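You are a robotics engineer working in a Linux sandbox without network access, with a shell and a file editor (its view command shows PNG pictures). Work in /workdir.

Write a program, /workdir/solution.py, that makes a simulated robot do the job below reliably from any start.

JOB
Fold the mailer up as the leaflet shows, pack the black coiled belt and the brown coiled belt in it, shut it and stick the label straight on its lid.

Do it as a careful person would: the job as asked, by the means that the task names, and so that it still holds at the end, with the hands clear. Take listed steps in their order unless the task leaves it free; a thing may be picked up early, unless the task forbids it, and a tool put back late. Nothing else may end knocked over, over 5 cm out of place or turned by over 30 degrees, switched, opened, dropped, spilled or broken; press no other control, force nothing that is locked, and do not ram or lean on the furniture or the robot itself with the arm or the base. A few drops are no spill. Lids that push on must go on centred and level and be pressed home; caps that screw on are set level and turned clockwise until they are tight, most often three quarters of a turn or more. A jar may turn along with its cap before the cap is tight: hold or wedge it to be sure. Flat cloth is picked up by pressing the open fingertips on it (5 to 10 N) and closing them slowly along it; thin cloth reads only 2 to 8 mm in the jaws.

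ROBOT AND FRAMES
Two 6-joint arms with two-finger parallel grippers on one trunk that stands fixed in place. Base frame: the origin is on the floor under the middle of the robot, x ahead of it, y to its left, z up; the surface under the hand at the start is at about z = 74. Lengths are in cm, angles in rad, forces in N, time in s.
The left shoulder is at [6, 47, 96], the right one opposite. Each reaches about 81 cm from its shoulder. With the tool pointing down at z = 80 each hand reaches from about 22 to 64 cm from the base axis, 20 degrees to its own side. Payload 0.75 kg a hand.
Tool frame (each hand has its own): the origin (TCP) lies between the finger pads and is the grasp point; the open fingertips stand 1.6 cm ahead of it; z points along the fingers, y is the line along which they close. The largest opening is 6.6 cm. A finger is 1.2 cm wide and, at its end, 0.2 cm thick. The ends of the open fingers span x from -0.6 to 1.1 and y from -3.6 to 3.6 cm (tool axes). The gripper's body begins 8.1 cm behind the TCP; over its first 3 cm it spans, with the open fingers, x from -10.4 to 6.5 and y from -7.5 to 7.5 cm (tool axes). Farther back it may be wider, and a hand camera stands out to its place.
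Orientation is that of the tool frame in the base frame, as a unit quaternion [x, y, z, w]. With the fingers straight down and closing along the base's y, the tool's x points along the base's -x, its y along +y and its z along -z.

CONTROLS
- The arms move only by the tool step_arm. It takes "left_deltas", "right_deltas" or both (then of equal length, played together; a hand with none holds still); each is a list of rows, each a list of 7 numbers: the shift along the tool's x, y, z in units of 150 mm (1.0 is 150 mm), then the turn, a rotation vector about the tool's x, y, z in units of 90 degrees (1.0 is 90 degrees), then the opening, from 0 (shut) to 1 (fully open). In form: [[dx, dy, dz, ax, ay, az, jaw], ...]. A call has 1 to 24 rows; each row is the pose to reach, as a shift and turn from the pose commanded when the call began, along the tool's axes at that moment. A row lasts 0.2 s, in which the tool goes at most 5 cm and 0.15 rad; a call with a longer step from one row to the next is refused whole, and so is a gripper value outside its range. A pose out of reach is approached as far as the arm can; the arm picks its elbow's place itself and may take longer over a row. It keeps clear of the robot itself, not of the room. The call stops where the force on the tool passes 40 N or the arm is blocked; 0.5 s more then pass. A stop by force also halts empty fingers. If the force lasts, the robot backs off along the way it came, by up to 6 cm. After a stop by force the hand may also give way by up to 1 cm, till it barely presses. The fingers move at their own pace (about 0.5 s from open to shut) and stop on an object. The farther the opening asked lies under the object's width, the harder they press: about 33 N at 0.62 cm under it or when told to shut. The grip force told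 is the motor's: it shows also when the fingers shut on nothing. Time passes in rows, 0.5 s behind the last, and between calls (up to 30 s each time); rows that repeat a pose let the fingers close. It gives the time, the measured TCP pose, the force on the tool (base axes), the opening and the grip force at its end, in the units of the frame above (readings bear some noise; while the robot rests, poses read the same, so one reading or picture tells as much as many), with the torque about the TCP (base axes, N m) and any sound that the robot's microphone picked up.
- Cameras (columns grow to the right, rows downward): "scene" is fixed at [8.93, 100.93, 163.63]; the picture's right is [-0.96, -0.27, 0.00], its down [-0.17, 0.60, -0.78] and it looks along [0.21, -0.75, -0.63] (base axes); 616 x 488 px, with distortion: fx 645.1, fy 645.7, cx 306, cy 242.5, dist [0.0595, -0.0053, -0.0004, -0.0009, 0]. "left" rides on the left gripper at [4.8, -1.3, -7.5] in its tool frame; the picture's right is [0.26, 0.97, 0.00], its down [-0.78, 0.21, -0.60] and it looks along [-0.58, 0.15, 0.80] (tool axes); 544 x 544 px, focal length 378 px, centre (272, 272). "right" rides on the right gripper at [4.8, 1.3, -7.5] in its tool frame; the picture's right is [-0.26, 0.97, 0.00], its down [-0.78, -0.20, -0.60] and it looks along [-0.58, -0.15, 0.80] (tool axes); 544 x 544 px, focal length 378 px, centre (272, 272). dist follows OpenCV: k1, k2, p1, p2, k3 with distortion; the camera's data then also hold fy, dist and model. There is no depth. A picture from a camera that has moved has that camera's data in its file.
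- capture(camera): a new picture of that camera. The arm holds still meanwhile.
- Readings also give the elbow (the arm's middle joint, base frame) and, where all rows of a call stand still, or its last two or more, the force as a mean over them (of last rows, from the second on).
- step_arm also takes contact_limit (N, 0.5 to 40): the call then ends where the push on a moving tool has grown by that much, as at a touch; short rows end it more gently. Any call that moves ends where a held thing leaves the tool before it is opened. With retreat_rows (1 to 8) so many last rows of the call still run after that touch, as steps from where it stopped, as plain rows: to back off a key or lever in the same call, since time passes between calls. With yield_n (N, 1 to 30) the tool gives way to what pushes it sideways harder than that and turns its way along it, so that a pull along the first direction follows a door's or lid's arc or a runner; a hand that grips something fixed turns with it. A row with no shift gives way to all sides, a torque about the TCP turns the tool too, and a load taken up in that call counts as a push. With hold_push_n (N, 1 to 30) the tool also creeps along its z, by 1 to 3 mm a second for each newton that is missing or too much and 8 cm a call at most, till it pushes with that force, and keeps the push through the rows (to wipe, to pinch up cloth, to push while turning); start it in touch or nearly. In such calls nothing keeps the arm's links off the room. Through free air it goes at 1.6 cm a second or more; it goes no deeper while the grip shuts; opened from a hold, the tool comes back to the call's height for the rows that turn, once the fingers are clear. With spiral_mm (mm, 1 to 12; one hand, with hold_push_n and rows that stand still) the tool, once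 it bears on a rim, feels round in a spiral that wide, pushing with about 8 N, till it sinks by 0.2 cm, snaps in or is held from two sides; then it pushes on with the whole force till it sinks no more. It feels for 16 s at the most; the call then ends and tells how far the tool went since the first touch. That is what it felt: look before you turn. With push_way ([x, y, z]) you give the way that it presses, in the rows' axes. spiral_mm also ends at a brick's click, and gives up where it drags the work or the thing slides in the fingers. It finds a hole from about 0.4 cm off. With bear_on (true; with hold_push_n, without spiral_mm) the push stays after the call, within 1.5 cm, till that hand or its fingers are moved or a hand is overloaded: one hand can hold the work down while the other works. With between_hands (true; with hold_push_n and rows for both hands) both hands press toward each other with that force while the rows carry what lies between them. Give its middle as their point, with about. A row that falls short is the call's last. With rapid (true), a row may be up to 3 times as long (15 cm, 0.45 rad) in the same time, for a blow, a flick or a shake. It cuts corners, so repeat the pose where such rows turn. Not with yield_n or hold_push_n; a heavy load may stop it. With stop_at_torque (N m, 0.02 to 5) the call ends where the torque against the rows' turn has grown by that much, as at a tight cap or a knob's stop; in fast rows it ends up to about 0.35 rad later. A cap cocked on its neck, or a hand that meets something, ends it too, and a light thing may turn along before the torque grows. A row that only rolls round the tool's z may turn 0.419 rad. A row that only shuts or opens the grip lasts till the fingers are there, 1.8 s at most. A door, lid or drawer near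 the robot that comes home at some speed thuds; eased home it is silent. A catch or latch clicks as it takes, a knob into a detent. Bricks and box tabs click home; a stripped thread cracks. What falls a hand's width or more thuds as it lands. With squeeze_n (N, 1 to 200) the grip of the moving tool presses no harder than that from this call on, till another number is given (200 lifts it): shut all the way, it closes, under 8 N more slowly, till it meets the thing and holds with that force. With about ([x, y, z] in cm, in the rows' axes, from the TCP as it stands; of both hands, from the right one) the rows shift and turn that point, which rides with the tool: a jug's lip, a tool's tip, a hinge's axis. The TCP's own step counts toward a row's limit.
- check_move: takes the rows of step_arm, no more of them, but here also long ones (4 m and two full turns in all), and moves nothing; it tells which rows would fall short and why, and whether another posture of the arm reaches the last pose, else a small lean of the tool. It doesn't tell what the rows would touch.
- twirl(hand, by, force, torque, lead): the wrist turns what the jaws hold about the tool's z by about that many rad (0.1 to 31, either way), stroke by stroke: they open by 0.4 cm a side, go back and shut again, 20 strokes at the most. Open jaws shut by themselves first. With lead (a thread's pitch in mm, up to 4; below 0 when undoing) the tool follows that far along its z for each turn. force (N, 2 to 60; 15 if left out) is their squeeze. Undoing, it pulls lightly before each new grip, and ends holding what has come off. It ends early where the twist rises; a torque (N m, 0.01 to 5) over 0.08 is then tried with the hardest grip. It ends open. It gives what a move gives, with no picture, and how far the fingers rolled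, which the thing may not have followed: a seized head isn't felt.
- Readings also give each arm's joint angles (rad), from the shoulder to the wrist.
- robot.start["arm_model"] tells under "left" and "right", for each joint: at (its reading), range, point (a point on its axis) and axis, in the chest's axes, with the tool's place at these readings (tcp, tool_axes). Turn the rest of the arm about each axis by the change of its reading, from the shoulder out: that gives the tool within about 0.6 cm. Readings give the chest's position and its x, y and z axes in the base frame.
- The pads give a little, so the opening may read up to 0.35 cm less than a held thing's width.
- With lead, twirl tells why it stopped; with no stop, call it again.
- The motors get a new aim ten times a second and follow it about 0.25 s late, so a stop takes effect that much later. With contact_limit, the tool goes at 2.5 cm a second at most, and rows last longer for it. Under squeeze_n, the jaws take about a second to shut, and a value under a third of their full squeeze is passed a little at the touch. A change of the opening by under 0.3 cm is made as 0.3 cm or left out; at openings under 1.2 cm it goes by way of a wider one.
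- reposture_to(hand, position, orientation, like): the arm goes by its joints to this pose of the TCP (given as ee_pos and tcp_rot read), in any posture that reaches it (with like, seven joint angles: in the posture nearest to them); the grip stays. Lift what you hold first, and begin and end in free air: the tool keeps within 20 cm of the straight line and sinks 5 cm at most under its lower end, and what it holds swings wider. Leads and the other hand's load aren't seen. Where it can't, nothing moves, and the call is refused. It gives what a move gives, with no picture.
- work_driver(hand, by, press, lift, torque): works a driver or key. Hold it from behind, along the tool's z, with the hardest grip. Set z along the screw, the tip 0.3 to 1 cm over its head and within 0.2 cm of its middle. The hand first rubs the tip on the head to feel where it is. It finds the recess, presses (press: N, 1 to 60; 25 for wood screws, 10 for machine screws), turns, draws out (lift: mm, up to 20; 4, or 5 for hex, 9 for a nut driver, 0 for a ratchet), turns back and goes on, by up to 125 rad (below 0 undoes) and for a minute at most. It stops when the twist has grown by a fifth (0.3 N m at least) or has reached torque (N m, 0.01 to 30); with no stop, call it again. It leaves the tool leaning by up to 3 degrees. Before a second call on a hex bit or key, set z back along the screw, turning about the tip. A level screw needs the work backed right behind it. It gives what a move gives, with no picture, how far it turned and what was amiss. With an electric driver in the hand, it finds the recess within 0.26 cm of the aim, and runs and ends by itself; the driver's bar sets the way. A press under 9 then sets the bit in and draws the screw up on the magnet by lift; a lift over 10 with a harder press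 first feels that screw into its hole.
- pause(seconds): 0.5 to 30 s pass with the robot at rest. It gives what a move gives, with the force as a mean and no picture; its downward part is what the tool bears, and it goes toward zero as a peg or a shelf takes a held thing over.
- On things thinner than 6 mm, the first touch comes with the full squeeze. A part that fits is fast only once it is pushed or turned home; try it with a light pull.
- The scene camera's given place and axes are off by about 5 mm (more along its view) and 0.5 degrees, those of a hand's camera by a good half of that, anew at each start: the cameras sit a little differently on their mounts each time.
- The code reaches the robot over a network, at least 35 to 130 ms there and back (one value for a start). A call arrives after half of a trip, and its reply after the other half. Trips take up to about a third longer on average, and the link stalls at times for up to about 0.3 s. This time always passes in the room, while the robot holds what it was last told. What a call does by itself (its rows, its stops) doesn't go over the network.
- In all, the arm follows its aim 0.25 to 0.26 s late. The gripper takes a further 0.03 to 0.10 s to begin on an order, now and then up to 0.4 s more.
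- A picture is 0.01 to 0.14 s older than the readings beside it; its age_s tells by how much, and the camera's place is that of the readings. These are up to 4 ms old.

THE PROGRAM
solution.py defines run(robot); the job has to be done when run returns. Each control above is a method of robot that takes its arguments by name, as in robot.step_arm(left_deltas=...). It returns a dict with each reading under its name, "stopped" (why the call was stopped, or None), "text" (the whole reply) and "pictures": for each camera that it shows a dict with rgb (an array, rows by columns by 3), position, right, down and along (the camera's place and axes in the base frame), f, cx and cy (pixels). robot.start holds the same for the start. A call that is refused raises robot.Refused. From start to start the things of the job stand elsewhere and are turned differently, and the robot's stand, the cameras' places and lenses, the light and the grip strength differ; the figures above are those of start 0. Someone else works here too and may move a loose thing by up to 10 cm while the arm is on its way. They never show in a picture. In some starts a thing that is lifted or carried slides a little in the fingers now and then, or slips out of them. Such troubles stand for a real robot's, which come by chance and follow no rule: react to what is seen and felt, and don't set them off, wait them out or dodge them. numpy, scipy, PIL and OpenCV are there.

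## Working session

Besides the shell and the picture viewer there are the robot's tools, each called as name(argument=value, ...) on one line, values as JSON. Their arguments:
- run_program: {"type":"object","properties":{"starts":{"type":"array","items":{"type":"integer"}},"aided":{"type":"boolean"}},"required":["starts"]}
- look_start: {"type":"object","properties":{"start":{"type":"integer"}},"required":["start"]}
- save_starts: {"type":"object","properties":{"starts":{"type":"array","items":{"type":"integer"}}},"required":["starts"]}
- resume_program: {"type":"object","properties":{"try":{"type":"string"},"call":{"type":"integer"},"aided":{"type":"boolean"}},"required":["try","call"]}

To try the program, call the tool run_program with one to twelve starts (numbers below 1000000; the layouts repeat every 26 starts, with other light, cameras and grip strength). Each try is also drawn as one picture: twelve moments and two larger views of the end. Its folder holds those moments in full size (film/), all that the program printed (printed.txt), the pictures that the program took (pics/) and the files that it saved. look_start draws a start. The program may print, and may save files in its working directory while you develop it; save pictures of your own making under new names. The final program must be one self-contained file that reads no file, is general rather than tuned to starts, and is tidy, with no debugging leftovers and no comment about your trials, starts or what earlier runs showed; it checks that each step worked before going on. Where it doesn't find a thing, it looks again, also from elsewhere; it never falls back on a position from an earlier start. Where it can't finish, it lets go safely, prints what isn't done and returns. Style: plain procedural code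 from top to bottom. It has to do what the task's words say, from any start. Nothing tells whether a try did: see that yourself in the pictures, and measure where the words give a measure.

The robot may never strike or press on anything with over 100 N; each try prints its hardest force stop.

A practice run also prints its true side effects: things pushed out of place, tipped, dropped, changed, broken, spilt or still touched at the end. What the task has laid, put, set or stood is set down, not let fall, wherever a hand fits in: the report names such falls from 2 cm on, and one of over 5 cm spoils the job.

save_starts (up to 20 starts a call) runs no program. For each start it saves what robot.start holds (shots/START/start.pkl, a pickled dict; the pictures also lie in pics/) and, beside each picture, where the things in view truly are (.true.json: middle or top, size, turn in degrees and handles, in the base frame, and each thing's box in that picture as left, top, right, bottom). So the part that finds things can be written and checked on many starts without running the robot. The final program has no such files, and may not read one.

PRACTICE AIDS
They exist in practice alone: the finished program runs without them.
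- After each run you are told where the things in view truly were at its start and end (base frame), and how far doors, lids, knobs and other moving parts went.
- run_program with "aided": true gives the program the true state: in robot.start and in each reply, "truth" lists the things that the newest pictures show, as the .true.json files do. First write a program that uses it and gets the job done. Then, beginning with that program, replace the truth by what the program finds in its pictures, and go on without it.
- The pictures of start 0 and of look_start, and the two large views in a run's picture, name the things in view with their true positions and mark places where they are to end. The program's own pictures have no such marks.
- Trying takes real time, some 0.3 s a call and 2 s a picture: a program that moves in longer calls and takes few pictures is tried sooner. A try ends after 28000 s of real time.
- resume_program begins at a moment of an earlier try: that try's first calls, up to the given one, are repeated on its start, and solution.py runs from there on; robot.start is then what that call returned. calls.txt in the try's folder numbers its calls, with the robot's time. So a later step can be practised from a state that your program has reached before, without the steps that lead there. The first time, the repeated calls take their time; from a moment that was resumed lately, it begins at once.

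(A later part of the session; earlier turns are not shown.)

```bash
cd /workdir; cat src/h_pack.py src/i_shut.py src/y_main.py src/z_dev.py; cat dev/full.py dev/lib.py dev/dry.py dev/alldry.sh dev/mv.py dev/pics.py dev/maps.py build.sh
```

```text
# ---------------------------------------------------------------- the belts

GRASP_LEAN, GRASP_HEIGHT = 25, 0.8


def grasp_pose(place, heading, jaw):
    """The fingers on either side of a belt on the table, the wrist leaning away from the heading."""
    ahead = np.array([cos(heading), sin(heading), 0])
    R = frame(ahead * sin(GRASP_LEAN) - Z * cos(GRASP_LEAN), np.cross(ahead, Z))
    return Pose(np.array([*place, TABLE + GRASP_HEIGHT]) + 0.25 * ahead - R @ tip_in_tool(jaw, 0), R, jaw)


def best_grasp(h, places, buckle=None):
    """The cost and the heading of the best grasp that suits all these places and keeps off the buckle."""
    measure, choices = crowding(h), []
    for heading in range(-180, 180, 10):
        poses = [raised(grasp_pose(place, heading, 1.0), z) for place in places for z in (2, 6, 12)]
        off_buckle = 0 if buckle is None else 15 * sin(heading - buckle) ** 4 + sin(heading - buckle) ** 2
        ease = lack(min(slack(h, pose.p, pose.R) for pose in poses), 0.4)
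        choices.append((measure(poses).sum() + off_buckle + 10 * ease, heading))
    return min(choices)


def measure_belt(view, place):
    return place, None


def sight_belt(h, colour):
    """Find a belt afresh from nearby, else from farther off, else anywhere.  Returns where its buckle points."""
    for distance in (28, 42, None):
        place = np.array([*S['belts'][colour], TABLE + BELT_HEIGHT])
        views = [watch(h, place, np.array([-0.1, 0, 1]), distance)] if distance else overview()
        found = find_belts(views).get(colour)
        if found is not None:
            S['belts'][colour], buckle = measure_belt(views[0], found) if distance == 28 else (found, None)
            if buckle is not None:
                return buckle
            raise Trouble(f'the {colour} belt has moved')
    raise Trouble(f'the {colour} belt is nowhere to be seen')


def holds_belt(h):
    return 4.5 < gap(h) < 6


def pick_up_belt(h, colour, *later):
    """Take a belt across its round sides; the grasp also has to suit the later places.  Returns its heading."""
    buckle = sight_belt(h, colour)
    map_room(without=[colour])
    heading = best_grasp(h, [S['belts'][colour], *later], buckle)[1]
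    travel(h, raised(grasp_pose(S['belts'][colour], heading, 1.0), 7))
    place, buckle = measure_belt(look(h), S['belts'][colour])
    if buckle is None:
        raise Trouble(f'the {colour} belt has moved')
    move(step=1, **{h: [raised(grasp_pose(place, heading, 1.0), z) for z in (3, 0)]})
    move(rest=3, **{h: grasp_pose(place, heading, 0.65)})
    S[h]['holds'] = 'belt'
    if not holds_belt(h):
        raise Trouble(f'missed the {colour} belt')
    move(step=1, **{h: raised(S[h]['goal'], 3.5)})
    return heading


def set_down_belt(h, pose):
    if not holds_belt(h):
        raise Trouble('a belt has slipped from the fingers')
    move(step=0.5, **{h: pose})
    move(rest=2, **{h: pose._replace(jaw=gap(h) / GAP + 0.14)})
    S[h]['holds'] = None


def hand_for(places):
    """The hand that can best carry a belt between these places."""
    return min(HANDS, key=lambda h: best_grasp(h, places)[0] + (h == 'right'))


def parking_place(colour, busy):
    """The nearest place for a belt that is well reached and well clear of the busy area and of everything else."""
    here, places = S['belts'][colour], MAP[::4, ::4].reshape(-1, 3)
    depth = places[:, :2] @ S['edge'][0] - S['edge'][1]
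    costs = (lack(busy.query(places[:, :2])[0], 6.5) + lack(room_gap(places), 7.5) + lack(depth, 8)
             + lack(48, abs(places[:, 1])) + 0.02 * np.linalg.norm(places[:, :2] - here, axis=1)
             + 50 * lack(np.max([slack(h, places + 3 * Z, DOWN) for h in HANDS], 0), 0.3) + lack(places[:, 0], 28))
    return min(places[np.argsort(costs)[:12], :2], key=lambda place: min(best_grasp(h, [here, place])[0] for h in HANDS))


def move_belt(colour, busy):
    map_room(without=[colour])
    place = parking_place(colour, busy)
    h = hand_for([S['belts'][colour], place])
    end = grasp_pose(place, pick_up_belt(h, colour, place), 0.65)
    travel(h, raised(end, 3.5))
    set_down_belt(h, end)
    S['belts'][colour] = place
    lift_off(h, 6)
    map_room()
    park(h)


def busy_area():
    """All that the mailer and the hands will sweep close to the table if the belts to be packed are out of the way."""
    map_room(without=TO_PACK)
    need = rehearse([(fold_first_corner,), (fold_the_rest,), (make_room_to_finish,), (shut_mailer, 'left')], sliding=True)
    points = np.vstack([mailer_points(), *need['card'], *(hand_points(pose) for h in HANDS for pose in need[h][::2])])
    map_room()
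    return cKDTree(undersides([points[points[:, 2] < TABLE + BELT_HEIGHT + 1.2]])[:, :2])


def packing_pose(h, side):
    """A belt rests on the floor, on the hand's own side (1) or the other; the hand keeps in front of the wings."""
    return at(h, [1.3, 3.1 * side, CARD + GRASP_HEIGHT + 0.3], leaning(-GRASP_LEAN - 1, -9 * side, -90), 0.65)


def lower_into_mailer(h, side):
    pose = packing_pose(h, side)
    travel(h, raised(drawn_back(pose, 6), 3))
    move(step=1, **{h: [drawn_back(pose, 6), drawn_back(pose, 1.5)]})


def pack_belt(colour):
    h = hand_for([S['belts'][colour]])
    side = SIDE[h] * (1 if colour == TO_PACK[0] else -1)
    pick_up_belt(h, colour)
    lower_into_mailer(h, side)
    set_down_belt(h, packing_pose(h, side))
    out = drawn_back(S[h]['goal'], 6)
    move(step=1, **{h: [out, raised(out, 2)]})
    del S['belts'][colour]
    map_room()
    observe(h)
    park(h)


# ---------------------------------------------------------------- the lid

LID_TOP = 6.25


def swing_lid(h):
    """One finger pushes the lid from behind while the other steers the tuck flap in behind the front wall."""
    def on_lid(fold, lean, jaw):
        push = np.interp(fold['lid'], [0, 25, 50], [0, 3, 4]) * axes(h, 'lid', fold)[:, 2]
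        return at(h, spot(h, 'lid', [19.2, 3.5, -0.05], fold), pitched(X, lean, 1, 18), jaw, 1, push)

    def swinging(fold):
        return on_lid(fold, np.interp(fold['lid'], [10, 45], [0, 12]), 1.0)

    def steering(fold):
        way = spot(h, 'lid', [19.2, 3.5, -0.05], fold) - spot(h, 'tuck', [23.4, 3.5, -0.05], fold)
        return on_lid(fold, -np.degrees(np.arctan2(way[2], way[0])), np.linalg.norm(way) / GAP)

    def pressing(fold):
        return on_lid(fold, np.interp(fold['lid'], [68, 82], [-25, 0]), np.interp(fold['lid'], [68, 82], [0.45, 0.75]))
    start, rest = {'lid': angle(h, 'lid') - 8}, angle(h, 'tuck')
    travel(h, raised(swinging(start), 6))
    move(**{h: swinging(start)})
    expect(h, start)
    bend(h, [{'lid': 25}, {'lid': 51}], swinging, step=0.8)
    peek('swung', h)
    bend(h, [{'lid': 52, 'tuck': rest + 5}, {'lid': 53, 'tuck': 118}], steering, step=0.6)
    peek('bent', h)
    bend(h, [{'lid': 68, 'tuck': 114}], steering, step=0.6)
    peek('in', h)
    bend(h, [{'lid': 88, 'tuck': 90}], pressing, step=0.8)
    lift_off(h, 4)
    expect(h, {'left wing': 90, 'right wing': 90})


def press_lid(h):
    hold(h, [-3.3, 2, LID_TOP], leaning(10, 30, 0), 15 + 4 * S['effort'])
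    expect(h, {'lid': 90})
    lift_off(h)


def hold_for_lid(h):
    hold(h, [0, 8.1, LID_TOP], leaning(-10, 38, 0), 20)


def shut_mailer(h):
    do(h, hold_for_lid, swing_lid, lambda: angle(h, 'lid') > 68 and angle(h, 'lid') + angle(h, 'tuck') > 172)
    do(h, release, press_lid, lambda: angle(h, 'lid') > 89)


# ---------------------------------------------------------------- the label

LABEL_PLACE = np.array([0.0, -2.2, LID_TOP + 0.05])


def measure_label(view):
    return True


def label_pose(pitch, inward, up, jaw):
    """The fingers above and below the label's free end, leaning so far from upright."""
    u = rot(2, S['label'][2])[:, 0]
    R = pitched(-u, pitch, 1)
    point = np.array([*S['label'][:2], TABLE + FEEDER_HEIGHT + up]) + (inward - 2.75) * u
    return Pose(point - R @ tip_in_tool(jaw, 0), R, jaw)


def peel_label(h):
    """Pinch the label's free end and peel it up, so that it stands straight out of the fingers."""
    middle = np.array([*S['label'][:2], TABLE + FEEDER_HEIGHT])
    if not measure_label(watch(h, middle, np.array([-0.1, 0, 1]), 24)):
        raise Trouble('the label is not where it was')
    map_room()

    def awkward(pitch):
        poses = [drawn_back(label_pose(pitch, 0, 0.3, 0.55), by) for by in (0, 4)]
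        return crowding(h)(poses[1:])[0] + 500 * lack(slack(h, *poses[0][:2]), 0.1) - pitch / 10
    pitch = min(range(30, 61, 5), key=awkward)
    note('pitch', pitch)
    pinch(h, label_pose(pitch, 0, 0.25, 0.0), 0.55, 4)
    S[h]['holds'] = 'label'
    move(step=0.5, **{h: [label_pose(pitch, s * (1 - sin(pitch)), 0.25 + s * cos(pitch), 0.0) for s in (4, 8)]})
    move(step=1, **{h: raised(S[h]['goal'], 4)})


def lay_label(h):
    """Set the label's far end on the lid and lower the rest; the other hand holds it while the fingers slip out."""
    R, far = pitched(-X, 60, -1), mirror(h) @ LABEL_PLACE + 4.1 * X

    def laying(a, up=0, jaw=0, back=0):
        return at(h, far + 6.8 * np.array([-cos(a), 0, sin(a)]) + up * Z - back * X, R, jaw, -1)
    travel(h, laying(30, 2.5))
    peek('hover', h)
    move(step=0.4, **{h: [laying(30, -0.1), laying(20), laying(12), laying(6)]})
    hold(OTHER[h], LABEL_PLACE + 2.5 * X, leaning(10, 38, 0), 10)
    move(rest=1, **{h: laying(6, 0, 0.25)})
    S[h]['holds'] = None
    move(step=0.4, **{h: [laying(6, 0, 0.25, 1.5), laying(6, 0.8, 0.25, 3.5), laying(6, 3, 0.25, 4.5)]})
    release(OTHER[h])
    park(h)


def press_label(h):
    for x in (3, 0, -3):
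        point = mirror(h) @ LABEL_PLACE + x * X
        level = touch_down(h, point, leaning(0, 0), 0.55)
        move(rest=3, **{h: at(h, [*point[:2], level], leaning(0, 0), 0.55, push=-10 * Z)})
        lift_off(h)


def stick_label():
    observe('right')
    peel_label('right')
    lay_label('right')
    press_label('left')
    observe('left')


# ---------------------------------------------------------------- the job

TO_PACK = ('black', 'brown')


def back_off():
    """Let go of the mailer, draw both hands back and look at it afresh."""
    for h in HANDS:
        release(h)
        move(**{h: drawn_back(S[h]['goal'], 3)})
        park(h)
    observe('left')


def ensure(what, done, step, *args):
    """Try a step, harder each time, until it is seen to be done."""
    for S['effort'] in range(4):
        if done():
            return
        try:
            step(*args)
        except (Trouble, S['robot'].Refused) as trouble:
            print(f'Trying to {what}: {trouble}')
            back_off()
    if not done():
        raise Trouble('could not ' + what)


def get_ready():
    S['box'] = find_blank([view_of(name, pic) for name, pic in S['reply']['pictures'].items()])
    move(step=4, left=park_pose('left'), right=park_pose('right'))
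    views = calibrate()
    if not survey(views + overview()):
        raise Trouble('survey')


def clear_belts_away():
    busy = busy_area()
    for colour in sorted(TO_PACK, key=lambda colour: -busy.query(S['belts'][colour])[0]):
        ensure(f'put the {colour} belt aside', lambda: busy.query(S['belts'][colour])[0] > 4.2, move_belt, colour, busy)


def lock_side(h):
    ensure(f'lock the {h} wall', lambda: h in S['locked'] and side_stands(h), build_side, h)


def fold_first_corner():
    ensure('raise the back wall', lambda: S['fold']['back'] > 35, raise_back_wall)
    ensure('stand the front wall up', lambda: S['fold']['front'] > 77, stand_front_wall, 'left')
    ensure('stand the back wall up', lambda: S['fold']['back'] > 74, stand_back_wall, 'left')
    lock_side('left')


def fold_the_rest():
    lock_side('right')
    for h in HANDS[::-1]:
        ensure(f'fold the {h} wing', lambda: angle(h, 'tuck') > 52 and angle(h, 'wing') > 86, fold_lid_flaps, h)


def make_room_to_finish():
    take_over('right')
    make_room((release, 'right'), (lower_into_mailer, 'left', 1), (lower_into_mailer, 'left', -1), (shut_mailer, 'left'),
              (lay_label, 'right'), (press_label, 'left'))
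    release('right')
    park('right')
    observe('left')


def pack_belts():
    for colour in TO_PACK:
        ensure(f'pack the {colour} belt', lambda: colour not in S['belts'], pack_belt, colour)


def shut_lid():
    ensure('shut the lid', lambda: S['fold']['lid'] > 89, shut_mailer, 'left')


def run(robot):
    begin(robot)
    for step in (get_ready, clear_belts_away, fold_first_corner, fold_the_rest, make_room_to_finish, pack_belts, shut_lid, stick_label):
        step()
    for h in HANDS:
        park(h)




# ================================================================ development hooks
import pickle, sys, copy
np.set_printoptions(precision=2, suppress=True, linewidth=160)
LOG, MOVES, WARNED = [], [], {}
NAMES = {'front': 'front wall', 'back': 'back wall', 'lid': 'lid', 'tuck': 'tuck flap'}
for _h in HANDS:
    NAMES.update({_h + ' ' + a: _h + ' ' + b for a, b in (('front ear', 'front ear'), ('back ear', 'back ear'), ('wing', 'lid wing'), ('outer', 'outer wall'), ('top', 'wall top'), ('inner', 'inner wall'))})
def dry(): return 'DRY' in globals()
_PLAIN = {'do', 'fold_first_corner', 'fold_the_rest', 'lock_side', 'note', 'peek', 'watch', 'track', 'make_room', 'place_cost', 'best_place', 'rehearse', 'move', 'send', 'go_on', 'look', 'tag', 'warn', 'run', '<module>', 'ensure', '<lambda>', '<listcomp>', '<dictcomp>', 'capture', 'step_arm', 'pause', 'check_path', 'bend', 'check_fold', 'observe', '_note', 'main'}
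def tag(n=2):
    f = sys._getframe(1); names = []
    while f:
        if f.f_globals is globals() and f.f_code.co_name not in _PLAIN and not f.f_code.co_name.startswith('_'): names.append(f.f_code.co_name)
        f = f.f_back
    return '/'.join(names[:n][::-1])
def warn(kind, who, level=0, *rest):
    key = (kind, who[:1], tag(3).replace('fold_mailer/', ''))
    if key not in WARNED or level < WARNED[key][0]: WARNED[key] = (level, *rest)
class Spy:
    def __init__(s, robot): s.r = robot; s.start = robot.start; s.Refused = robot.Refused; s.n = 0; s.last = None
    def _note(s, reply):
        s.n += 1; s.last = reply
        if reply.get('truth'): S['truth'] = reply['truth']
        for k in reply if 'time_s' in reply and not dry() else ():
            if k not in s.start and not any(w in k for w in ('mean force', 'joints allow', 'truth', 'stops so far')):
                print('  **', tag(), 't=%.0f' % reply['time_s'], k[:32], ':', str(reply[k])[:70])
        return reply
    def capture(s, **k): return s._note(s.r.capture(**k))
    def step_arm(s, **k): return s._note(s.r.step_arm(**k))
    def pause(s, **k): return s._note(s.r.pause(**k))
_begin, _look, _send = begin, look, send
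def begin(robot): _begin(Spy(robot))
def look(name):
    view = _look(name); reply = S['robot'].last
    if not dry():
        LOG.append(dict(name=name, jpg=cv2.imencode('.jpg', reply['pictures'][name]['rgb'], [cv2.IMWRITE_JPEG_QUALITY, 96, cv2.IMWRITE_JPEG_SAMPLING_FACTOR, cv2.IMWRITE_JPEG_SAMPLING_FACTOR_444])[1], pic={k: v for k, v in reply['pictures'][name].items() if k != 'rgb'},
                    view={k: v for k, v in view.items() if k not in ('rgb', 'grey', 'warm')}, fold=dict(S['fold']), white=S['white'][name], call=S['robot'].n,
                    truth=reply.get('truth'), box=np.array(S.get('box', [0, 0, 0])), tag=tag(3), t=S['reply']['time_s'], hands={h: (*true_pose(h), gap(h) / GAP) for h in HANDS}))
    return view
def send(paths, options):
    if dry() and 'check_path' in globals():
        for h, path in paths.items(): check_path(h, path)
    out = _send(paths, options); reply = S['reply']
    MOVES.append({h: dict(sent=S[h]['sent'], read=read_pose(h), F=reply[h+'_contact_force'], gap=gap(h), goal=tuple(S[h]['goal']), true=true_pose(h), stopped=out[0], tag=tag(3), t=reply['time_s'], moved=h in paths, box=np.array(S.get('box', [0, 0, 0])), call=S['robot'].n) for h in HANDS})
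    return out
def T():
    return {t['name']: t for t in S.get('truth') or S['robot'].start.get('truth') or []}
def now(name):
    return T().get('mailer ' + NAMES[name], {}).get('now', np.nan)
def true_box():
    m = T()['mailer']; return np.array([*m['centre'][:2], np.radians(m['yaw'] + 90)])
def short(n): return ''.join(w[0] for w in n.split()) if ' ' in n else n
def force(h):
    return mirror(h) @ box_axes().T @ np.array(S['reply'][h + '_contact_force'])
def save_state(name):
    d = {k: (dict(v, goal=tuple(v['goal'])) if k in HANDS else v) for k, v in S.items() if k not in ('robot', 'reply', 'room')}
    d['calls'] = S['robot'].n
    pickle.dump(d, open(name + '.pkl', 'wb'))
def load_state(path):
    S.update(pickle.load(open(path, 'rb')))
    S['robot'].n = S.pop('calls')
    for h in HANDS: S[h]['goal'] = Pose(*S[h]['goal'])
    if 'leaflet' in S: map_room()
def dump():
    if not dry(): pickle.dump(LOG, open('log.pkl', 'wb')); pickle.dump(MOVES, open('moves.pkl', 'wb'))
def real(): return 'rehearsal' not in S
def note(*a):
    if real() and (not dry() or a[0] == 'drag'): print('  >>' if dry() else '   ', tag(), *[round(float(x), 2) if isinstance(x, (float, np.floating)) else x for x in a])
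def truth_of(entries):
    seen = {}
    for e in entries:
        for t in e['truth'] or []:
            if t['name'] != 'coiled belt': seen[t['name']] = t
    fold = {n: seen['mailer ' + k]['now'] for n, k in NAMES.items() if 'mailer ' + k in seen}
    m = seen.get('mailer')
    return fold, m and np.array([*m['centre'][:2], np.radians(m['yaw'] + 90)]), m and m['tilt'], seen
def fold_text(f): return ' '.join('%s=%.0f' % (short(n), a) for n, a in f.items() if abs(a) > 0.9)
def peek(what, h):
    if real() and not dry() and AIDED():
        look(h); f, b, tilt, _ = truth_of(LOG[-1:]); print('    peek', what, fold_text(f), 'F', force(h), 'gap', gap(h))
def AIDED(): return bool(S.get('truth') or S['robot'].start.get('truth'))
USE = dict(track=False, belt=False, label=False)
_track, _measure_belt, _measure_label, _calibrate, _best_place = track, measure_belt, measure_label, calibrate, best_place
def calibrate():
    views = _calibrate()
    if AIDED(): S['gauge'] = S['box'] - truth_of(LOG)[1]
    return views
def track(views):
    if dry(): return
    before, old = dict(S['fold']), S['box']
    for e in LOG[-len(views):]: e['group'] = S['robot'].n
    if USE['track'] or not AIDED(): _track(views)
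    text = ''
    if AIDED():
        f, b, tilt, _ = truth_of(LOG[-len(views):])
        if b is not None: b = b + S['gauge']; b[2] = old[2] + wrap(b[2] - old[2])
        if USE['track']: text = ' ERR %s %s' % (None if b is None else (S['box'] - b) * [1, 1, 57.3], ' '.join('%s%+.0f' % (short(n), S['fold'][n] - a) for n, a in f.items() if abs(S['fold'][n] - a) > 5))
        else:
            S['fold'] = {**S['fold'], **f}
            if b is not None: S['box'] = b
        if tilt: text += ' tilt %s' % tilt
    print('%s t=%.0f #%d moved %s |' % (tag(), S['reply']['time_s'], S['robot'].n, np.round((S['box'] - old) * [1, 1, 57.3], 1)), ' '.join('%s=%.0f' % (short(n), a) for n, a in S['fold'].items() if abs(a - before[n]) > 2.5), text)
    save_state('s%d' % S['robot'].n)
def measure_belt(view, place):
    if dry(): return place, 20.
    LOG[-1]['belt'] = place
    if USE['belt'] or not AIDED(): return _measure_belt(view, place)
    B = [t for t in LOG[-1]['truth'] or [] if t['name'] == 'coiled belt' and np.linalg.norm(t['centre'][:2] - place) < 3]
    return (B[0]['centre'][:2] + S['gauge'][:2], B[0]['yaw']) if B else (place, None)
def measure_label(view):
    if dry(): return True
    LOG[-1]['label'] = S['label']
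    if USE['label'] or not AIDED(): return _measure_label(view)
    t = truth_of(LOG)[3]['label']; S['label'] = np.r_[t['centre'][:2] + S['gauge'][:2], np.radians(t['yaw'] + 90)]
    return True
def best_place(steps, later=()):
    c, new = _best_place(steps, later)
    if real() and later and (new is not S['box'] or c > 0.5): print('  >>', steps[-1][0].__name__, *[s[1:] for s in steps[-1:]], np.round(new * [1, 1, 57.3], 1) if new is not S['box'] else 'stay', round(c, 2))
    return c, new
_out = open('out.txt', 'w') if __name__ != '__main__' else None
def print(*a, **k):
    import builtins; builtins.print(*a, **k, file=_out, flush=True)
_run = run
def run(robot):
    try: _run(robot)
    except Trouble as e: print('TROUBLE', e)
    finally: dump()
"""shared helpers for offline work"""
import pickle,sys,glob,json,numpy as np,cv2,os,time
for _f in sorted(glob.glob('/workdir/src/[a-y]_*.py'))+['/workdir/src/z_dev.py']: exec(compile(open(_f).read(),_f,'exec'),globals())
def rundir(r):
    r=str(r); return r if os.path.isdir(r) else sorted(glob.glob('/workdir/runs/'+r+('' if '_' in r else '_*')))[0]
def load_log(r): return pickle.load(open(rundir(r)+'/log.pkl','rb'))
def raw(e): return cv2.imdecode(e['jpg'],1)
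def logged_view(e):
    S.setdefault('white',{})[e['name']]=e['white']
    v=view_of(e['name'],{**e['pic'],'rgb':raw(e)}); v.update(e['view']); return v
def layout_truth(k):
    out=[]
    for f in glob.glob(f'/workdir/shots/{k%26}/pics/*.true.json'):
        for t in json.load(open(f))['things']:
            if not any(o['name']==t['name'] and o.get('centre')==t.get('centre') for o in out): out.append(t)
    return out
def sheet(tiles,cols,path='/workdir/tmp/s.png'):
    tiles=[np.clip(t,0,255).astype(np.uint8) for t in tiles]; tiles=[np.dstack([t]*3) if t.ndim==2 else t for t in tiles]
    H=max(t.shape[0] for t in tiles); W=max(t.shape[1] for t in tiles)
    tiles=[np.pad(t,((0,H-t.shape[0]),(0,W-t.shape[1]),(0,0))) for t in tiles]
    while len(tiles)%cols: tiles.append(0*tiles[0])
    cv2.imwrite(path,np.vstack([np.hstack(tiles[i:i+cols]) for i in range(0,len(tiles),cols)])[...,::-1])
"""dry run of the whole job on an ideal robot: python3 dev/dry.py LAYOUT... [-v]"""
exec(open('/workdir/dev/lib.py').read())
DRY=True; LAY=pickle.load(open('/workdir/tmp/layouts.pkl','rb')); VERBOSE='-v' in sys.argv
class Fake:
    class Refused(Exception): pass
    def __init__(s,k):
        s.r=pickle.load(open('/workdir/shots/%d/start.pkl'%k,'rb')); s.pose={h:park_pose(h)[:2] for h in HANDS}; s.start=s.reply(); s.calls=0
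    def reply(s):
        for h in HANDS: s.r[h+'_ee_pos']=list(s.pose[h][0]); s.r[h+'_tcp_rot']=list(Rotation.from_matrix(s.pose[h][1]).as_quat())
        s.r['stopped']=None; return dict(s.r)
    def step_arm(s,**k):
        s.calls+=1
        for h in HANDS:
            rows=k.get(h+'_deltas')
            if rows:
                p,R=s.pose[h]; a=np.array(rows); b=np.vstack([np.zeros(7),a]); Q=Rotation.from_rotvec(b[:,3:6]*np.pi/2)
                if np.linalg.norm(np.diff(b[:,:3],axis=0),axis=1).max()*15>5 or (Q[:-1].inv()*Q[1:]).magnitude().max()>0.15: warn('REFUSED',h)
                s.pose[h]=(p+R@a[-1,:3]*15,R@Q[-1].as_matrix()); s.r[h+'_finger_gap']=5.1 if abs(a[-1,6]-0.65)<1e-6 else a[-1,6]*6.59; n=len(a)
        s.r['time_s']+=0.2*n+0.6; return {**s.reply(), **({'heard':'click'} if 'press_side' in tag(5) else {})}
    def pause(s,seconds): s.r['time_s']+=seconds; return s.reply()
def command_for(h,pose): return pose.p,pose.R
def look(name): S['pics']=S.get('pics',0)+1; return None
def find_belts(views): return dict(S['belts'])
def check_path(h,path):
    t=tag(9); pts=np.array([hand_points(p) for p in path[::-1][::2]]); P=np.array([p.p for p in path]); R=np.array([p.R for p in path])
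    sl=slack(h,P,R)
    if sl.min()<0.02: i=sl.argmin(); warn('SLACK',h,round(sl.min(),2),P[i],inverse(h,P[i],R[i]))
    g=hand_gap(pts)
    if g.min()<0.7 and not ('label' in t and 'travel' not in t): warn('ROOM',h,round(g.min(),1),pts[np.unravel_index(g.argmin(),g.shape)])
    g=cKDTree(hand_points(S[OTHER[h]]['goal'])).query(pts,distance_upper_bound=3)[0]
    if g.min()<0.9: warn('HANDS',h,round(g.min(),1))
    if 'travel' in t:
        g=cKDTree(mailer_points()).query(pts,distance_upper_bound=3)[0]
        if g.min()<0.6: i=np.unravel_index(g.argmin(),g.shape); warn('BOX',h,round(g.min(),1),'row',len(path)-2*i[0],'of',len(path),to_box(pts[i]))
    g=room_gap(mailer_points())
    if g.min()<min(0.3,S['g0']-0.3) and 'carry' in t: warn('CARD','',round(g.min(),1),mailer_points()[g.argmin()])
_print=print
def print(*a,**k):
    if VERBOSE or not str(a[0]).startswith('  >>'): _print(*a,**k)
def get_ready(): S.update(copy.deepcopy(LAY[K])); map_room(); S['g0']=room_gap(mailer_points()).min()
_move_belt=move_belt
def move_belt(colour,busy):
    a=S['belts'][colour]; _move_belt(colour,busy); print('  >> belt',a,S['belts'][colour])
for K in [int(a) for a in sys.argv[1:] if a.isdigit()]:
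    WARNED.clear(); r=Fake(K); t0=time.time(); _print('== layout',K)
    try: run(r)
    except Trouble as e: _print('TROUBLE',e)
    worst={}
    for (kind,who,t),v in WARNED.items():
        key=(kind,who,t if VERBOSE else '')
        if key not in worst or v[0]<worst[key][1][0]: worst[key]=(t,v,worst.get(key,(0,0,0))[2]+1)
        else: worst[key]=(*worst[key][:2],worst[key][2]+1)
    for (kind,who,_),(t,v,n) in worst.items(): _print('  !!',kind,who,t,*[np.round(x,1) if isinstance(x,np.ndarray) else x for x in v])
    if VERBOSE: _print('calls',r.calls,'pics',S.get('pics'),'time',round(r.r['time_s']),'cpu',round(time.time()-t0))
#!/bin/bash
cd /workdir; export OMP_NUM_THREADS=1 OPENBLAS_NUM_THREADS=1; mkdir -p tmp/dry
L=${@:-$(seq 0 25)}
printf '%s\n' $L | xargs -P 2 -I{} sh -c 'python3 dev/dry.py {} -v > tmp/dry/{}.txt 2>&1'
python3 dev/drysum.py $L
"""python3 dev/mv.py RUN CALL0 CALL1 [hand]: the logged moves"""
exec(open('/workdir/dev/lib.py').read())
M=pickle.load(open(rundir(sys.argv[1])+'/moves.pkl','rb')); a,b=int(sys.argv[2]),int(sys.argv[3]); np.set_printoptions(precision=1)
for m in M:
    for h in sys.argv[4:] or HANDS:
        e=m[h]
        if a<=e['call']<=b and (e['moved'] or sys.argv[4:]):
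            S['box']=e['box']; g=Pose(*e['goal']); p,R=e['true']; B=mirror(h)@box_axes().T
            tp=lambda p,R,j: mirror(h)@to_box(p+R@tip_in_tool(j,0))
            print('#%d'%e['call'],h[0],e['tag'].split('/')[-1][:14],'goal',tp(g.p,g.R,g.jaw),'off',tp(p,R,g.jaw)-tp(g.p,g.R,g.jaw),'push',(B@g.push).round(),'F',(B@np.array(e['F'])).round(),'gap %.1f'%e['gap'],'STOP' if e['stopped'] else '')
"""python3 dev/pics.py RUN CALL... : logged pictures at or before these calls"""
exec(open('/workdir/dev/lib.py').read())
L=load_log(sys.argv[1]); tiles=[]
for c in sys.argv[2:]:
    e=[e for e in L if e['call']<=int(c)][-1]; im=raw(e).copy(); im=np.uint8(255*(im/255.)**0.8)
    cv2.putText(im,'%d %s'%(e['call'],e['tag'][-30:]),(4,16),0,0.5,(255,255,0),1); tiles.append(cv2.resize(im,(420,420),interpolation=cv2.INTER_AREA))
sheet(tiles,min(3,len(tiles)))
"""feasibility maps of the steps without obstacles"""
exec(open('/workdir/dev/lib.py').read())
DRY=True; LAY=pickle.load(open('/workdir/tmp/layouts.pkl','rb'))
class F:
    start=pickle.load(open('/workdir/shots/2/start.pkl','rb')); Refused=KeyError
begin(F); S.update(LAY[2]); S['box']=np.array([40,5,0.]); S['belts']={}; S['leaflet']=0*S['leaflet']; S['label']=np.array([80,-55,0.]); map_room(); S['edge']=(np.array([1.,0]),18)
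xs,ys,yaws=np.arange(22,52,2.),np.arange(20,-11,-3.),(-30,-15,0,15,30)
def show(name,steps):
    c=place_cost(steps); print(name,' (cols x=22..50, rows y=20..-10; yaw',yaws,')')
    G=[c(np.array([(x,y,np.radians(w)) for y in ys for x in xs])).reshape(len(ys),-1) for w in yaws]
    for i,y in enumerate(ys): print('%3d '%y+' | '.join(''.join('#' if v<0.1 else '+' if v<0.5 else '-' if v<1.5 else '.' for v in g[i]) for g in G))
def apply(steps):
    S['rehearsal']=dict(left=[],right=[],card=[],sliding=False)
    for s,*a in steps: s(*a)
    del S['rehearsal']
    for h in HANDS: S[h]['holds']=None
#!/bin/bash
cd /workdir; cat src/[a-y]_*.py src/z_dev.py $1 > solution.py; python3 -c "import ast;ast.parse(open('/workdir/solution.py').read())"
```

```bash
cd /workdir; cat src/b_vision.py src/c_setup.py; ls runs | tail -20
```

```text
# ---------------------------------------------------------------- cameras

MOUNT = np.array([4.82, -1.28, -7.48]), turn([-0.5436, -0.4184, 1.264])
FINGER_OUTLINES = (np.array([(100, 171.5), (149, 165), (154.8, 166.5), (152.5, 200), (128, 245)]),
                   np.array([(440, 254), (393.5, 225.5), (391, 225.3), (376.5, 253), (385, 303)]))
FINGER_SHADES = [np.int32([(0, 150), (178, 138), (178, 215), (70, 420), (90, 544), (0, 544)]),
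                 np.int32([(544, 290), (395, 195), (352, 245), (372, 400), (430, 544), (544, 544)])]
HALF_OUTLINE = np.array([
    (-9.97, 0), (-10.1, 0.52), (-10.5, 0.92), (-11.0, 1.05), (-11.0, 8.48), (-10.78, 8.5), (-10.63, 10.7),
    (-9.25, 13.05), (-5.9, 13.05), (-5.5, 12.7), (-5.25, 12.7), (-5.25, 14.6), (-4.85, 14.6), (-4.55, 20.8),
    (-0.9, 20.8), (-0.75, 21.15), (0.75, 21.15), (0.9, 20.8), (4.55, 20.8), (4.85, 14.6), (5.25, 14.6),
    (5.25, 12.7), (5.5, 12.7), (5.9, 13.05), (9.25, 13.05), (10.63, 10.7), (10.78, 8.5), (11.25, 7.75),
    (11.65, 9.2), (12.25, 10.1), (13.0, 10.9), (14.1, 11.75), (15.4, 12.55), (18.4, 12.55), (20.05, 7.75),
    (20.85, 7.75), (20.85, 7.2), (24.2, 7.2), (25.0, 7.0), (25.6, 6.55), (26.0, 5.9), (26.1, 5.3), (26.1, 0)])
OUTLINE = np.vstack([HALF_OUTLINE, (HALF_OUTLINE * [1, -1])[-2:0:-1]])


def mount(h, cal):
    """Place and axes of a hand's camera in its tool frame."""
    c, R = MOUNT
    if h == 'right':
        c, R = c * [1, -1, 1], np.diag([1, -1, 1]) @ R @ np.diag([-1, 1, 1])
    return c + cal[6:9], turn(cal[9:12]) @ R


def place_camera(view, cal):
    """Set a hand picture's camera from its joint readings and a calibration."""
    p, R = forward(view['name'], view['q'] + joint_error(cal, view['q']))
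    c, axes = mount(view['name'], cal)
    view['place'], view['axes'] = p + R @ c, R @ axes


def white_of(rgb):
    """A camera's colour cast, from the bright and nearly grey parts of a picture."""
    pixels = rgb.reshape(-1, 3)[::7]
    grey = pixels.mean(1)
    tint = pixels[(grey > np.percentile(grey, 55)) & (pixels.max(1) < 250)]
    tint = tint / tint.mean(1, keepdims=True)
    warmth = tint[:, 0] - tint[:, 2]
    return np.median(tint[warmth < np.percentile(warmth, 10) + 0.1], 0)


def view_of(name, pic):
    """A picture with its camera, a grey image and a measure of how card-coloured it is."""
    rgb = cv2.GaussianBlur(pic['rgb'].astype(np.float32), (0, 0), 0.8)
    if name not in S['white']:
        S['white'][name] = white_of(rgb)
    rgb = rgb / S['white'][name]
    return dict(name=name, rgb=rgb, grey=rgb.mean(2), warm=rgb[..., 0] - rgb[..., 2],
                f=np.array([pic['f'], pic.get('fy', pic['f'])]), centre=np.array([pic['cx'], pic['cy']]) - 0.5,
                dist=pic.get('dist'), place=np.array(pic['position']),
                axes=np.column_stack([pic['right'], pic['down'], pic['along']]))


def look(name):
    view = view_of(name, S['robot'].capture(camera=name)['pictures'][name])
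    if name in HANDS:
        view['q'] = read_joints(name)
        place_camera(view, S[name]['cal'])
    elif 'scene' in S:
        view['place'], view['axes'] = S['scene']
    return view


def project(view, points):
    Q = (points - view['place']) @ view['axes']
    xy = Q[..., :2] / np.maximum(Q[..., 2:], 1e-3)
    if view['dist'] is not None:
        k1, k2, p1, p2, k3 = view['dist']
        xy = np.clip(xy, -1.5, 1.5)
        x, y = xy[..., 0], xy[..., 1]
        r2 = x * x + y * y
        g = 1 + r2 * (k1 + r2 * (k2 + r2 * k3))
        xy = np.stack([x * g + 2 * p1 * x * y + p2 * (r2 + 2 * x * x),
                       y * g + p1 * (r2 + 2 * y * y) + 2 * p2 * x * y], -1)
    return view['centre'] + view['f'] * xy


def sample(image, uv, order=1):
    return map_coordinates(image, [uv[..., 1], uv[..., 0]], order=order, mode='constant')


def sample_rgb(view, uv):
    return np.stack([sample(view['rgb'][..., c], uv) for c in range(3)], -1)


def placed(points, box):
    return np.asarray(points, float) @ rot(2, box[2]).T + [box[0], box[1], TABLE]


def along_outline(polygon, step, shortest):
    """Points along a clockwise polygon with their outward normals."""
    points, normals = [], []
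    for a, b in zip(polygon, np.roll(polygon, -1, 0)):
        length = np.linalg.norm(b - a)
        if length >= shortest:
            d = (b - a) / length
            n = max(1, int((length - 0.3) / step))
            for t in (np.arange(n) + 0.5) / n:
                points.append([*(a + d * (0.15 + t * (length - 0.3))), CARD])
                normals.append([-d[1], d[0], 0])
    return np.array(points), np.array(normals)


RIM, RIM_OUT = along_outline(OUTLINE, 0.35, 0.9)


def find_edges(view, points, outward, reach):
    """Near each model point, where the card's colour ends: usable ones, pixels, pixel normals."""
    u = project(view, points)
    t = project(view, points + 0.05 * np.cross([0, 0, 1], outward)) - u
    n = np.column_stack([t[:, 1], -t[:, 0]]) / (np.linalg.norm(t, axis=1, keepdims=True) + 1e-9)
    n *= np.sign(((project(view, points + 0.05 * outward) - u) * n).sum(1))[:, None]
    s = np.arange(-reach - 1.5, reach + 1.6, 0.5)
    profile = sample(view['warm'], u[:, None] + s[None, :, None] * n[:, None])
    drop, s = profile[:, :-6] - profile[:, 6:], s[3:-3]
    k = np.clip((drop * (1 - 0.3 * (s / reach) ** 2)).argmax(1), 1, len(s) - 2)
    a, b, c = (drop[np.arange(len(k)), k + d] for d in (-1, 0, 1))
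    edge = u + (s[k] + 0.25 * np.clip((a - c) / np.minimum(a - 2 * b + c, -1e-6), -1, 1))[:, None] * n
    inside = sample(view['grey'], edge - 4 * n)
    good = ((b > 0.09 * inside) & (inside > 25) & (sample(view['grey'], edge + 9 * n) > 0.5 * inside)
            & ((points - view['place']) @ view['axes'][:, 2] > 3))
    return good, edge, n


def match_blank(view, box):
    """Match the flat blank's outline in one picture whose camera may be some degrees off."""
    view = dict(view)
    points, outward = placed(RIM, box), RIM_OUT @ rot(2, box[2]).T
    share = view['warm'] / (view['grey'] + 20)
    card = (share > 0.17).astype(np.float32)
    bare = ((share < 0.12) & (view['grey'] > 50)).astype(np.float32)
    axes, best = view['axes'], (-1, None)
    for a in np.radians(np.arange(-8, 8.1)):
        for b in np.radians(np.arange(-8, 8.1)):
            view['axes'] = axes @ turn([a, b, 0])
            score = (sample(card, project(view, points - 0.6 * outward), 0)
                     * sample(bare, project(view, points + 0.6 * outward), 0)).sum()
            best = max(best, (score, view['axes']), key=lambda x: x[0])
    view['axes'] = best[1]
    for reach in (30, 22, 15, 10, 6, 4, 3):
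        good, edge, n = find_edges(view, points, outward, reach)
        if good.sum() < 30:
            return None
        axes, place = view['axes'], view['place']

        def misfit(v):
            view['axes'], view['place'] = axes @ turn(v[:3]), place + v[3:]
            return np.r_[((project(view, points[good]) - edge[good]) * n[good]).sum(1), v[3:] * reach / 12]
        left = misfit(least_squares(misfit, np.zeros(6), loss='cauchy', f_scale=reach / 5).x)[:-3]
    close = np.flatnonzero(good)[abs(left) < 1.5]
    if len(close) < 50 or len(close) < 0.7 * good.sum():
        return None
    return RIM[close], edge[close], n[close]


def find_fingertips(h, views):
    """The pixels of the two open fingertips, from pictures with different backgrounds."""
    grey = np.minimum(np.mean([v['grey'] for v in views], 0), 110)
    if h == 'right':
        grey = grey[:, ::-1]
    found = []
    for sign, outline in zip((1, -1), FINGER_OUTLINES):
        points, normals = [], []
        for a, b in zip(outline[:-1], outline[1:]):
            length = np.linalg.norm(b - a)
            if length > 10:
                d = (b - a) / length
                points += [a + d * t for t in np.linspace(3, length - 3, 12)]
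                normals += [sign * np.array([d[1], -d[0]])] * 12
        shift = np.zeros(2)
        for span in (np.arange(-40, 41.0), np.arange(-1, 1.01, 0.1)):
            shifts = shift + np.stack(np.meshgrid(span, span), -1).reshape(-1, 2)
            uv, n = shifts[:, None] + np.array(points), 1.2 * np.array(normals)
            contrast = (sample(grey, uv + n) - sample(grey, uv - n)).reshape(len(shifts), 3, -1).mean(2)
            shift = shifts[np.sqrt(np.maximum(contrast, 0)).sum(1).argmax()]
        found.append(outline[2:4].mean(0) + shift)
    if h == 'right':
        found = [[grey.shape[1] - 1 - u, v] for u, v in found[::-1]]
    return np.array(found)


def fit_arms(views):
    """Joint offsets and camera mounts of both arms, and the blank's place, from its outline."""
    tips = {h: find_fingertips(h, [v for v in views if v['name'] == h]) for h in HANDS}
    views = [v for v in views if v['match'] is not None]
    spread = np.r_[[0.03] * 6, [0.3] * 3, [0.006] * 3, [0.008] * 2]
    scale = np.r_[spread, spread, 2, 2, 0.1]
    start = np.r_[np.zeros(28), S['box']]
    start[[13, 27]] = 0.01

    def misfit(v):
        cal = {'left': v[:14], 'right': v[14:28]}
        parts = [(v - start) / scale]
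        for view in views:
            place_camera(view, cal[view['name']])
            points, edge, n = view['match']
            parts.append(((project(view, placed(points, v[28:])) - edge) * n).sum(1) / 3)
        for h in HANDS:
            place, axes = mount(h, cal[h])
            ends = np.array([[TIP_X, -3.28, TIP_Z], [TIP_X, 3.28, TIP_Z]])
            parts.append((project({**views[0], 'place': place, 'axes': axes}, ends) - tips[h]).ravel() / 0.7)
        return np.concatenate(parts)
    fit = least_squares(misfit, start, x_scale=scale, loss='soft_l1')
    S['left']['cal'], S['right']['cal'], S['box'] = fit.x[:14], fit.x[14:28], fit.x[28:]
    return 3 * np.median(abs(misfit(fit.x)[31:]))


# ---------------------------------------------------------------- what stands on the table

MAP_STEP = 0.5
MAP = np.stack([*np.meshgrid(np.arange(5, 90, MAP_STEP), np.arange(-60, 75, MAP_STEP), indexing='ij'),
                np.full((170, 270), TABLE)], -1)
BELT_RADIUS, BELT_HEIGHT, FEEDER_HEIGHT = 2.6, 1.8, 7.5
LABEL = np.array(both_sides([(-4, 3), (4, 3)]))
FEEDER = np.array(both_sides([(-1.65, 6), (10.15, 6)]))


def steepness(view, points):
    """How steeply a camera looks down on points: 1 is straight down, 0 is out of the picture or behind a finger."""
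    free, rays = np.ones(view['grey'].shape, np.uint8), points - view['place']
    if view['name'] in HANDS:
        free = cv2.fillPoly(free, FINGER_SHADES, 0)[:, ::SIDE[view['name']]]
    seen = sample(free, project(view, points), 0) * (rays @ view['axes'][:, 2] > 1)
    return -rays[..., 2] / np.linalg.norm(rays, axis=-1) * seen


def top_view(views, height):
    """The table from above, pieced together from the steepest views; true for things of this height."""
    points = MAP + height * Z
    steepest, rgb = np.zeros(MAP.shape[:2]), np.zeros(MAP.shape, np.float32)
    for view in views:
        steep = steepness(view, points)
        take = steep > steepest
        rgb[take] = sample_rgb(view, project(view, points[take])) / np.percentile(view['grey'], 90)
        steepest = np.maximum(steepest, steep)
    return rgb


def card_and_table(rgb):
    """Masks of what is card-coloured and of what is as pale as the table, which counts as 1."""
    grey = rgb.mean(-1)
    share = (rgb[..., 0] - rgb[..., 2]) / (grey + 0.1)
    return (share > 0.2) & (share < 0.8) & (grey > 0.16), (abs(share) < 0.1) & (grey > 0.45)


def painted(polygon, pose):
    """The cells of the map that a polygon covers."""
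    cells = (polygon @ rot(2, pose[2])[:2, :2].T + pose[:2] - MAP[0, 0, :2]) / MAP_STEP
    return cv2.fillPoly(np.zeros(MAP.shape[:2], np.uint8), [np.int32(cells[:, ::-1] + 0.5)], 1)


def widened(mask, by):
    return distance_transform_edt(mask == 0) * MAP_STEP <= by


def drawn(polygon):
    return painted(polygon, np.r_[MAP[60, 60, :2], 0]) > 0


def locate(parts):
    """How well and where some `drawn` shapes together best cover the evidence (0 to 1) that goes with each."""
    best = (-1, None)
    for yaw in range(-180, 180, 3):
        score = 1
        for shape, evidence in parts:
            turned = cv2.warpAffine(np.float32(shape[:121, :121] / shape.sum()),
                                    cv2.getRotationMatrix2D((60, 60), yaw, 1), (121, 121))
            score = score * cv2.matchTemplate(np.pad(np.float32(evidence), 60), turned, cv2.TM_CCORR)
        i, j = np.unravel_index(score.argmax(), score.shape)
        best = max(best, (score[i, j], np.r_[MAP[i, j, :2], np.radians(yaw)]), key=lambda x: x[0])
    return best


def find_blank(views):
    """The rough place of the flat blank, or None."""
    card, table = np.sum([card_and_table(top_view([view], 0)) for view in views], 0)
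    share, blank = (card + 0.15) / (card + table + 0.3), drawn(OUTLINE)
    score, box = locate([(blank, share), (widened(blank, 3) & ~blank, 1 - share)])
    return box if score > 0.42 else None


def find_label(views):
    """The rough place of the printed label on its dark feeder, X pointing into the feeder, or None."""
    grey = top_view(views, FEEDER_HEIGHT).mean(2)
    pale, label, feeder = np.clip(grey * 4 - 1.7, 0, 1), drawn(LABEL), drawn(FEEDER)
    ink = cv2.dilate(np.uint8(cv2.morphologyEx(grey, cv2.MORPH_BLACKHAT, np.ones((4, 4))) > 0.12), np.ones((3, 3)))
    score, label = locate([(label, pale), (drawn(0.7 * LABEL), ink), (feeder & ~label, (1 - pale) * (grey > 0)),
                           (widened(feeder, 9) & ~widened(feeder, 5), grey > 0.4)])
    return label if score > 0.25 else None


def colour_of(place, views):
    """The colour of a belt that lies at a place, or None if it is no belt's."""
    ring = np.array([[place[0] + 1.8 * cos(a), place[1] + 1.8 * sin(a), TABLE + BELT_HEIGHT] for a in range(0, 360, 15)])
    seen = [np.median(sample_rgb(view, project(view, ring)), 0) for view in views if steepness(view, ring).min() > 0.6]
    if not seen:
        return None
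    red, green, blue = np.exp(np.mean(np.log(np.array(seen) + 1), 0))
    if red < 1.12 * green:
        return 'black'
    if red > 1.45 * green + 2 * (green - blue):
        return 'red'
    return 'brown' if red - green > 1.4 * (green - blue) else None


def find_belts(views):
    """The rough places of the belts, by colour: dark rings with something paler all round."""
    green = top_view(views, BELT_HEIGHT)[..., 1]
    x, y = np.mgrid[-9:10, -9:10] * MAP_STEP
    radius, contrasts = np.hypot(x, y), []
    for a in range(0, 360, 45):
        sector = x * cos(a) + y * sin(a) > cos(25) * radius
        inner, outer = (cv2.filter2D(green, -1, np.float32(mask / mask.sum())) for mask in
                        (sector & (abs(radius - 1.7) < 0.6), sector & (abs(radius - 3.7) < 0.6)))
        contrasts.append((outer - inner) / (outer + 0.1) * (inner > 0.02))
    open_table = cv2.blur(np.float32(green > 0.45), (31, 31))
    score, belts = np.sort(contrasts, 0)[:4].mean(0) * np.minimum(1, 1.4 * open_table) ** 2, {}
    score[(MAP[..., :2] @ S['edge'][0] < S['edge'][1] + 2) | (np.linalg.norm(MAP[..., :2], axis=2) > 85)] = 0
    while score.max() > 0.3:
        place = MAP[np.unravel_index(score.argmax(), score.shape)][:2].copy()
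        belts.setdefault(colour_of(place, views), place)
        score[np.linalg.norm(MAP[..., :2] - place, axis=2) < 2 * BELT_RADIUS] = 0
    belts.pop(None, None)
    return belts


def find_table_edge(rgb):
    """The table's near edge, as its inward normal and its distance from the robot."""
    card, table = card_and_table(rgb)
    near = (np.linalg.norm(MAP[..., :2] - [30, 0], axis=2) < 50) & (rgb.sum(2) > 0) & ~card
    cells, votes, lines = MAP[near][:, :2], np.where(table[near], 1, -1), []
    for angle in range(-80, 81):
        normal = np.array([cos(angle), sin(angle)])
        strips, depths = np.histogram(cells @ normal, np.arange(0, 45, MAP_STEP), weights=votes)
        steps = np.convolve(strips, [1] * 8 + [-1] * 8, 'valid')
        lines.append((steps.max(), normal, depths[steps.argmax() + 8]))
    return max(lines, key=lambda line: line[0])[1:]


def find_leaflet(rgb):
    """The heights of the leaning leaflet over the map.  It shows by its pictures, which are card-coloured too."""
    normal, edge = S['edge']
    others = painted(OUTLINE, S['box'])
    for belt in S['belts'].values():
        others[np.linalg.norm(MAP[..., :2] - belt, axis=2) < BELT_RADIUS] = 1
    prints = card_and_table(rgb)[0] & ~widened(others, 3) & (MAP[..., :2] @ normal > edge + 25)
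    prints = cv2.morphologyEx(prints.astype(np.uint8), cv2.MORPH_OPEN, np.ones((4, 4)))
    count, groups = cv2.connectedComponents(widened(prints, 6).astype(np.uint8))
    if count < 2:
        return np.zeros(prints.shape)
    cells = MAP[(groups == np.bincount(groups[prints > 0]).argmax()) & (prints > 0)][:, :2]
    hull = cv2.convexHull(np.float32(np.vstack([cells, cells + 30 * normal])))[:, 0]
    return 0.9 * MAP_STEP * distance_transform_edt(widened(painted(hull, np.zeros(3)), 5.5))


def survey(views):
    """Find the table's edge, the leaflet, the feeder and the belts.  True if all that is needed was seen."""
    flat = top_view(views, 0)
    S['edge'], S['label'] = find_table_edge(flat), find_label(views)
    S['belts'] = find_belts(views)
    S['leaflet'] = find_leaflet(flat)
    return S['label'] is not None and 'black' in S['belts'] and 'brown' in S['belts']


# ---------------------------------------------------------------- getting ready

def park_pose(h):
    return Pose(np.array([27.0, 36.0 * SIDE[h], 101.0]), DOWN, 1.0)


def viewing_pose(target, distance, lean, roll):
    """A pose whose camera looks at a point, the fingers leaning by (x, y) and rolled."""
    R = frame([lean[0], lean[1], -1], [-sin(roll), cos(roll), 0])
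    return Pose(target - R @ (np.array([4.8, 0, -7.5]) + distance * unit([-0.42, 0, 0.9])), R, 1.0)


def overview():
    """Pictures of the whole table from high above."""
    views = []
    for h, s in SIDE.items():
        for x, y, lean in ((38, 4, (-0.2, -0.45)), (58, 18, (0.05, -0.3)), (42, 38, (-0.25, 0))):
            move(step=4, **{h: viewing_pose(np.array([x, s * y, TABLE]), 44, (lean[0], s * lean[1]), 0)})
            views.append(look(h))
        move(step=4, **{h: park_pose(h)})
    return views


def calibration_poses(h):
    """Some well spread poses from which the hand sees much of the blank's outline."""
    rng = np.random.default_rng(0)
    poses = []
    for _ in range(8000):
        target = to_base([rng.uniform(-3, 16), rng.uniform(-11, 11), 0])
        pose = viewing_pose(target, rng.uniform(20, 32), rng.uniform(-0.7, 0.7, 2), rng.uniform(-100, 100))
        p, R = pose[:2]
        if (86 < p[2] < 98 and 27 < p[0] < 50 and (p - 20 * R[:, 2])[0] > 26 and slack(h, p, R) > 0.15
                and abs(inverse(h, p, R)[3]) < 1.3):
            poses.append(pose)
    if len(poses) < 20:
        raise Trouble('the mailer lies out of reach')
    joints = np.array([inverse(h, pose.p, pose.R) for pose in poses[:250]]) * [2, 2, 1.5, 1, 1, 0.6]
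    chosen = [int(np.argmin(np.linalg.norm(joints - joints.mean(0), axis=1)))]
    while len(chosen) < 7:
        chosen.append(int(np.argmax(np.linalg.norm(joints[:, None] - joints[chosen], axis=2).min(1))))
    return [poses[i] for i in sorted(chosen, key=lambda i: joints[i, 5])]


def calibrate():
    """Learn how each hand and its camera really sit, from pictures of the blank, which are returned."""
    views = []
    for h in HANDS:
        for pose in calibration_poses(h):
            move(step=4, **{h: pose})
            views.append(look(h))
            views[-1]['match'] = match_blank(views[-1], S['box'])
        move(step=4, **{h: park_pose(h)})
    if any(sum(v['name'] == h and v['match'] is not None for v in views) < 4 for h in HANDS):
        raise Trouble('too little of the blank is seen')
    misfit = fit_arms(views)
    note('calibrated', misfit)
    for h in HANDS:
        S[h]['goal'] = Pose(*forward(h, S[h]['q'] + joint_error(S[h]['cal'], S[h]['q'])), 1.0)
    if misfit > 1.5:
        raise Trouble('the pictures of the blank do not agree')
    for view in views:
        place_camera(view, S[view['name']]['cal'])
    return views


070_start21
070_start22
070_start25
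070_start5
070_start6
070_start8
071_start0
072_start12
072_start14
072_start2
072_start21
072_start25
072_start8
073_start2
074_start0
074_start1
074_start2
074_start22
074_start3
074_start5
```

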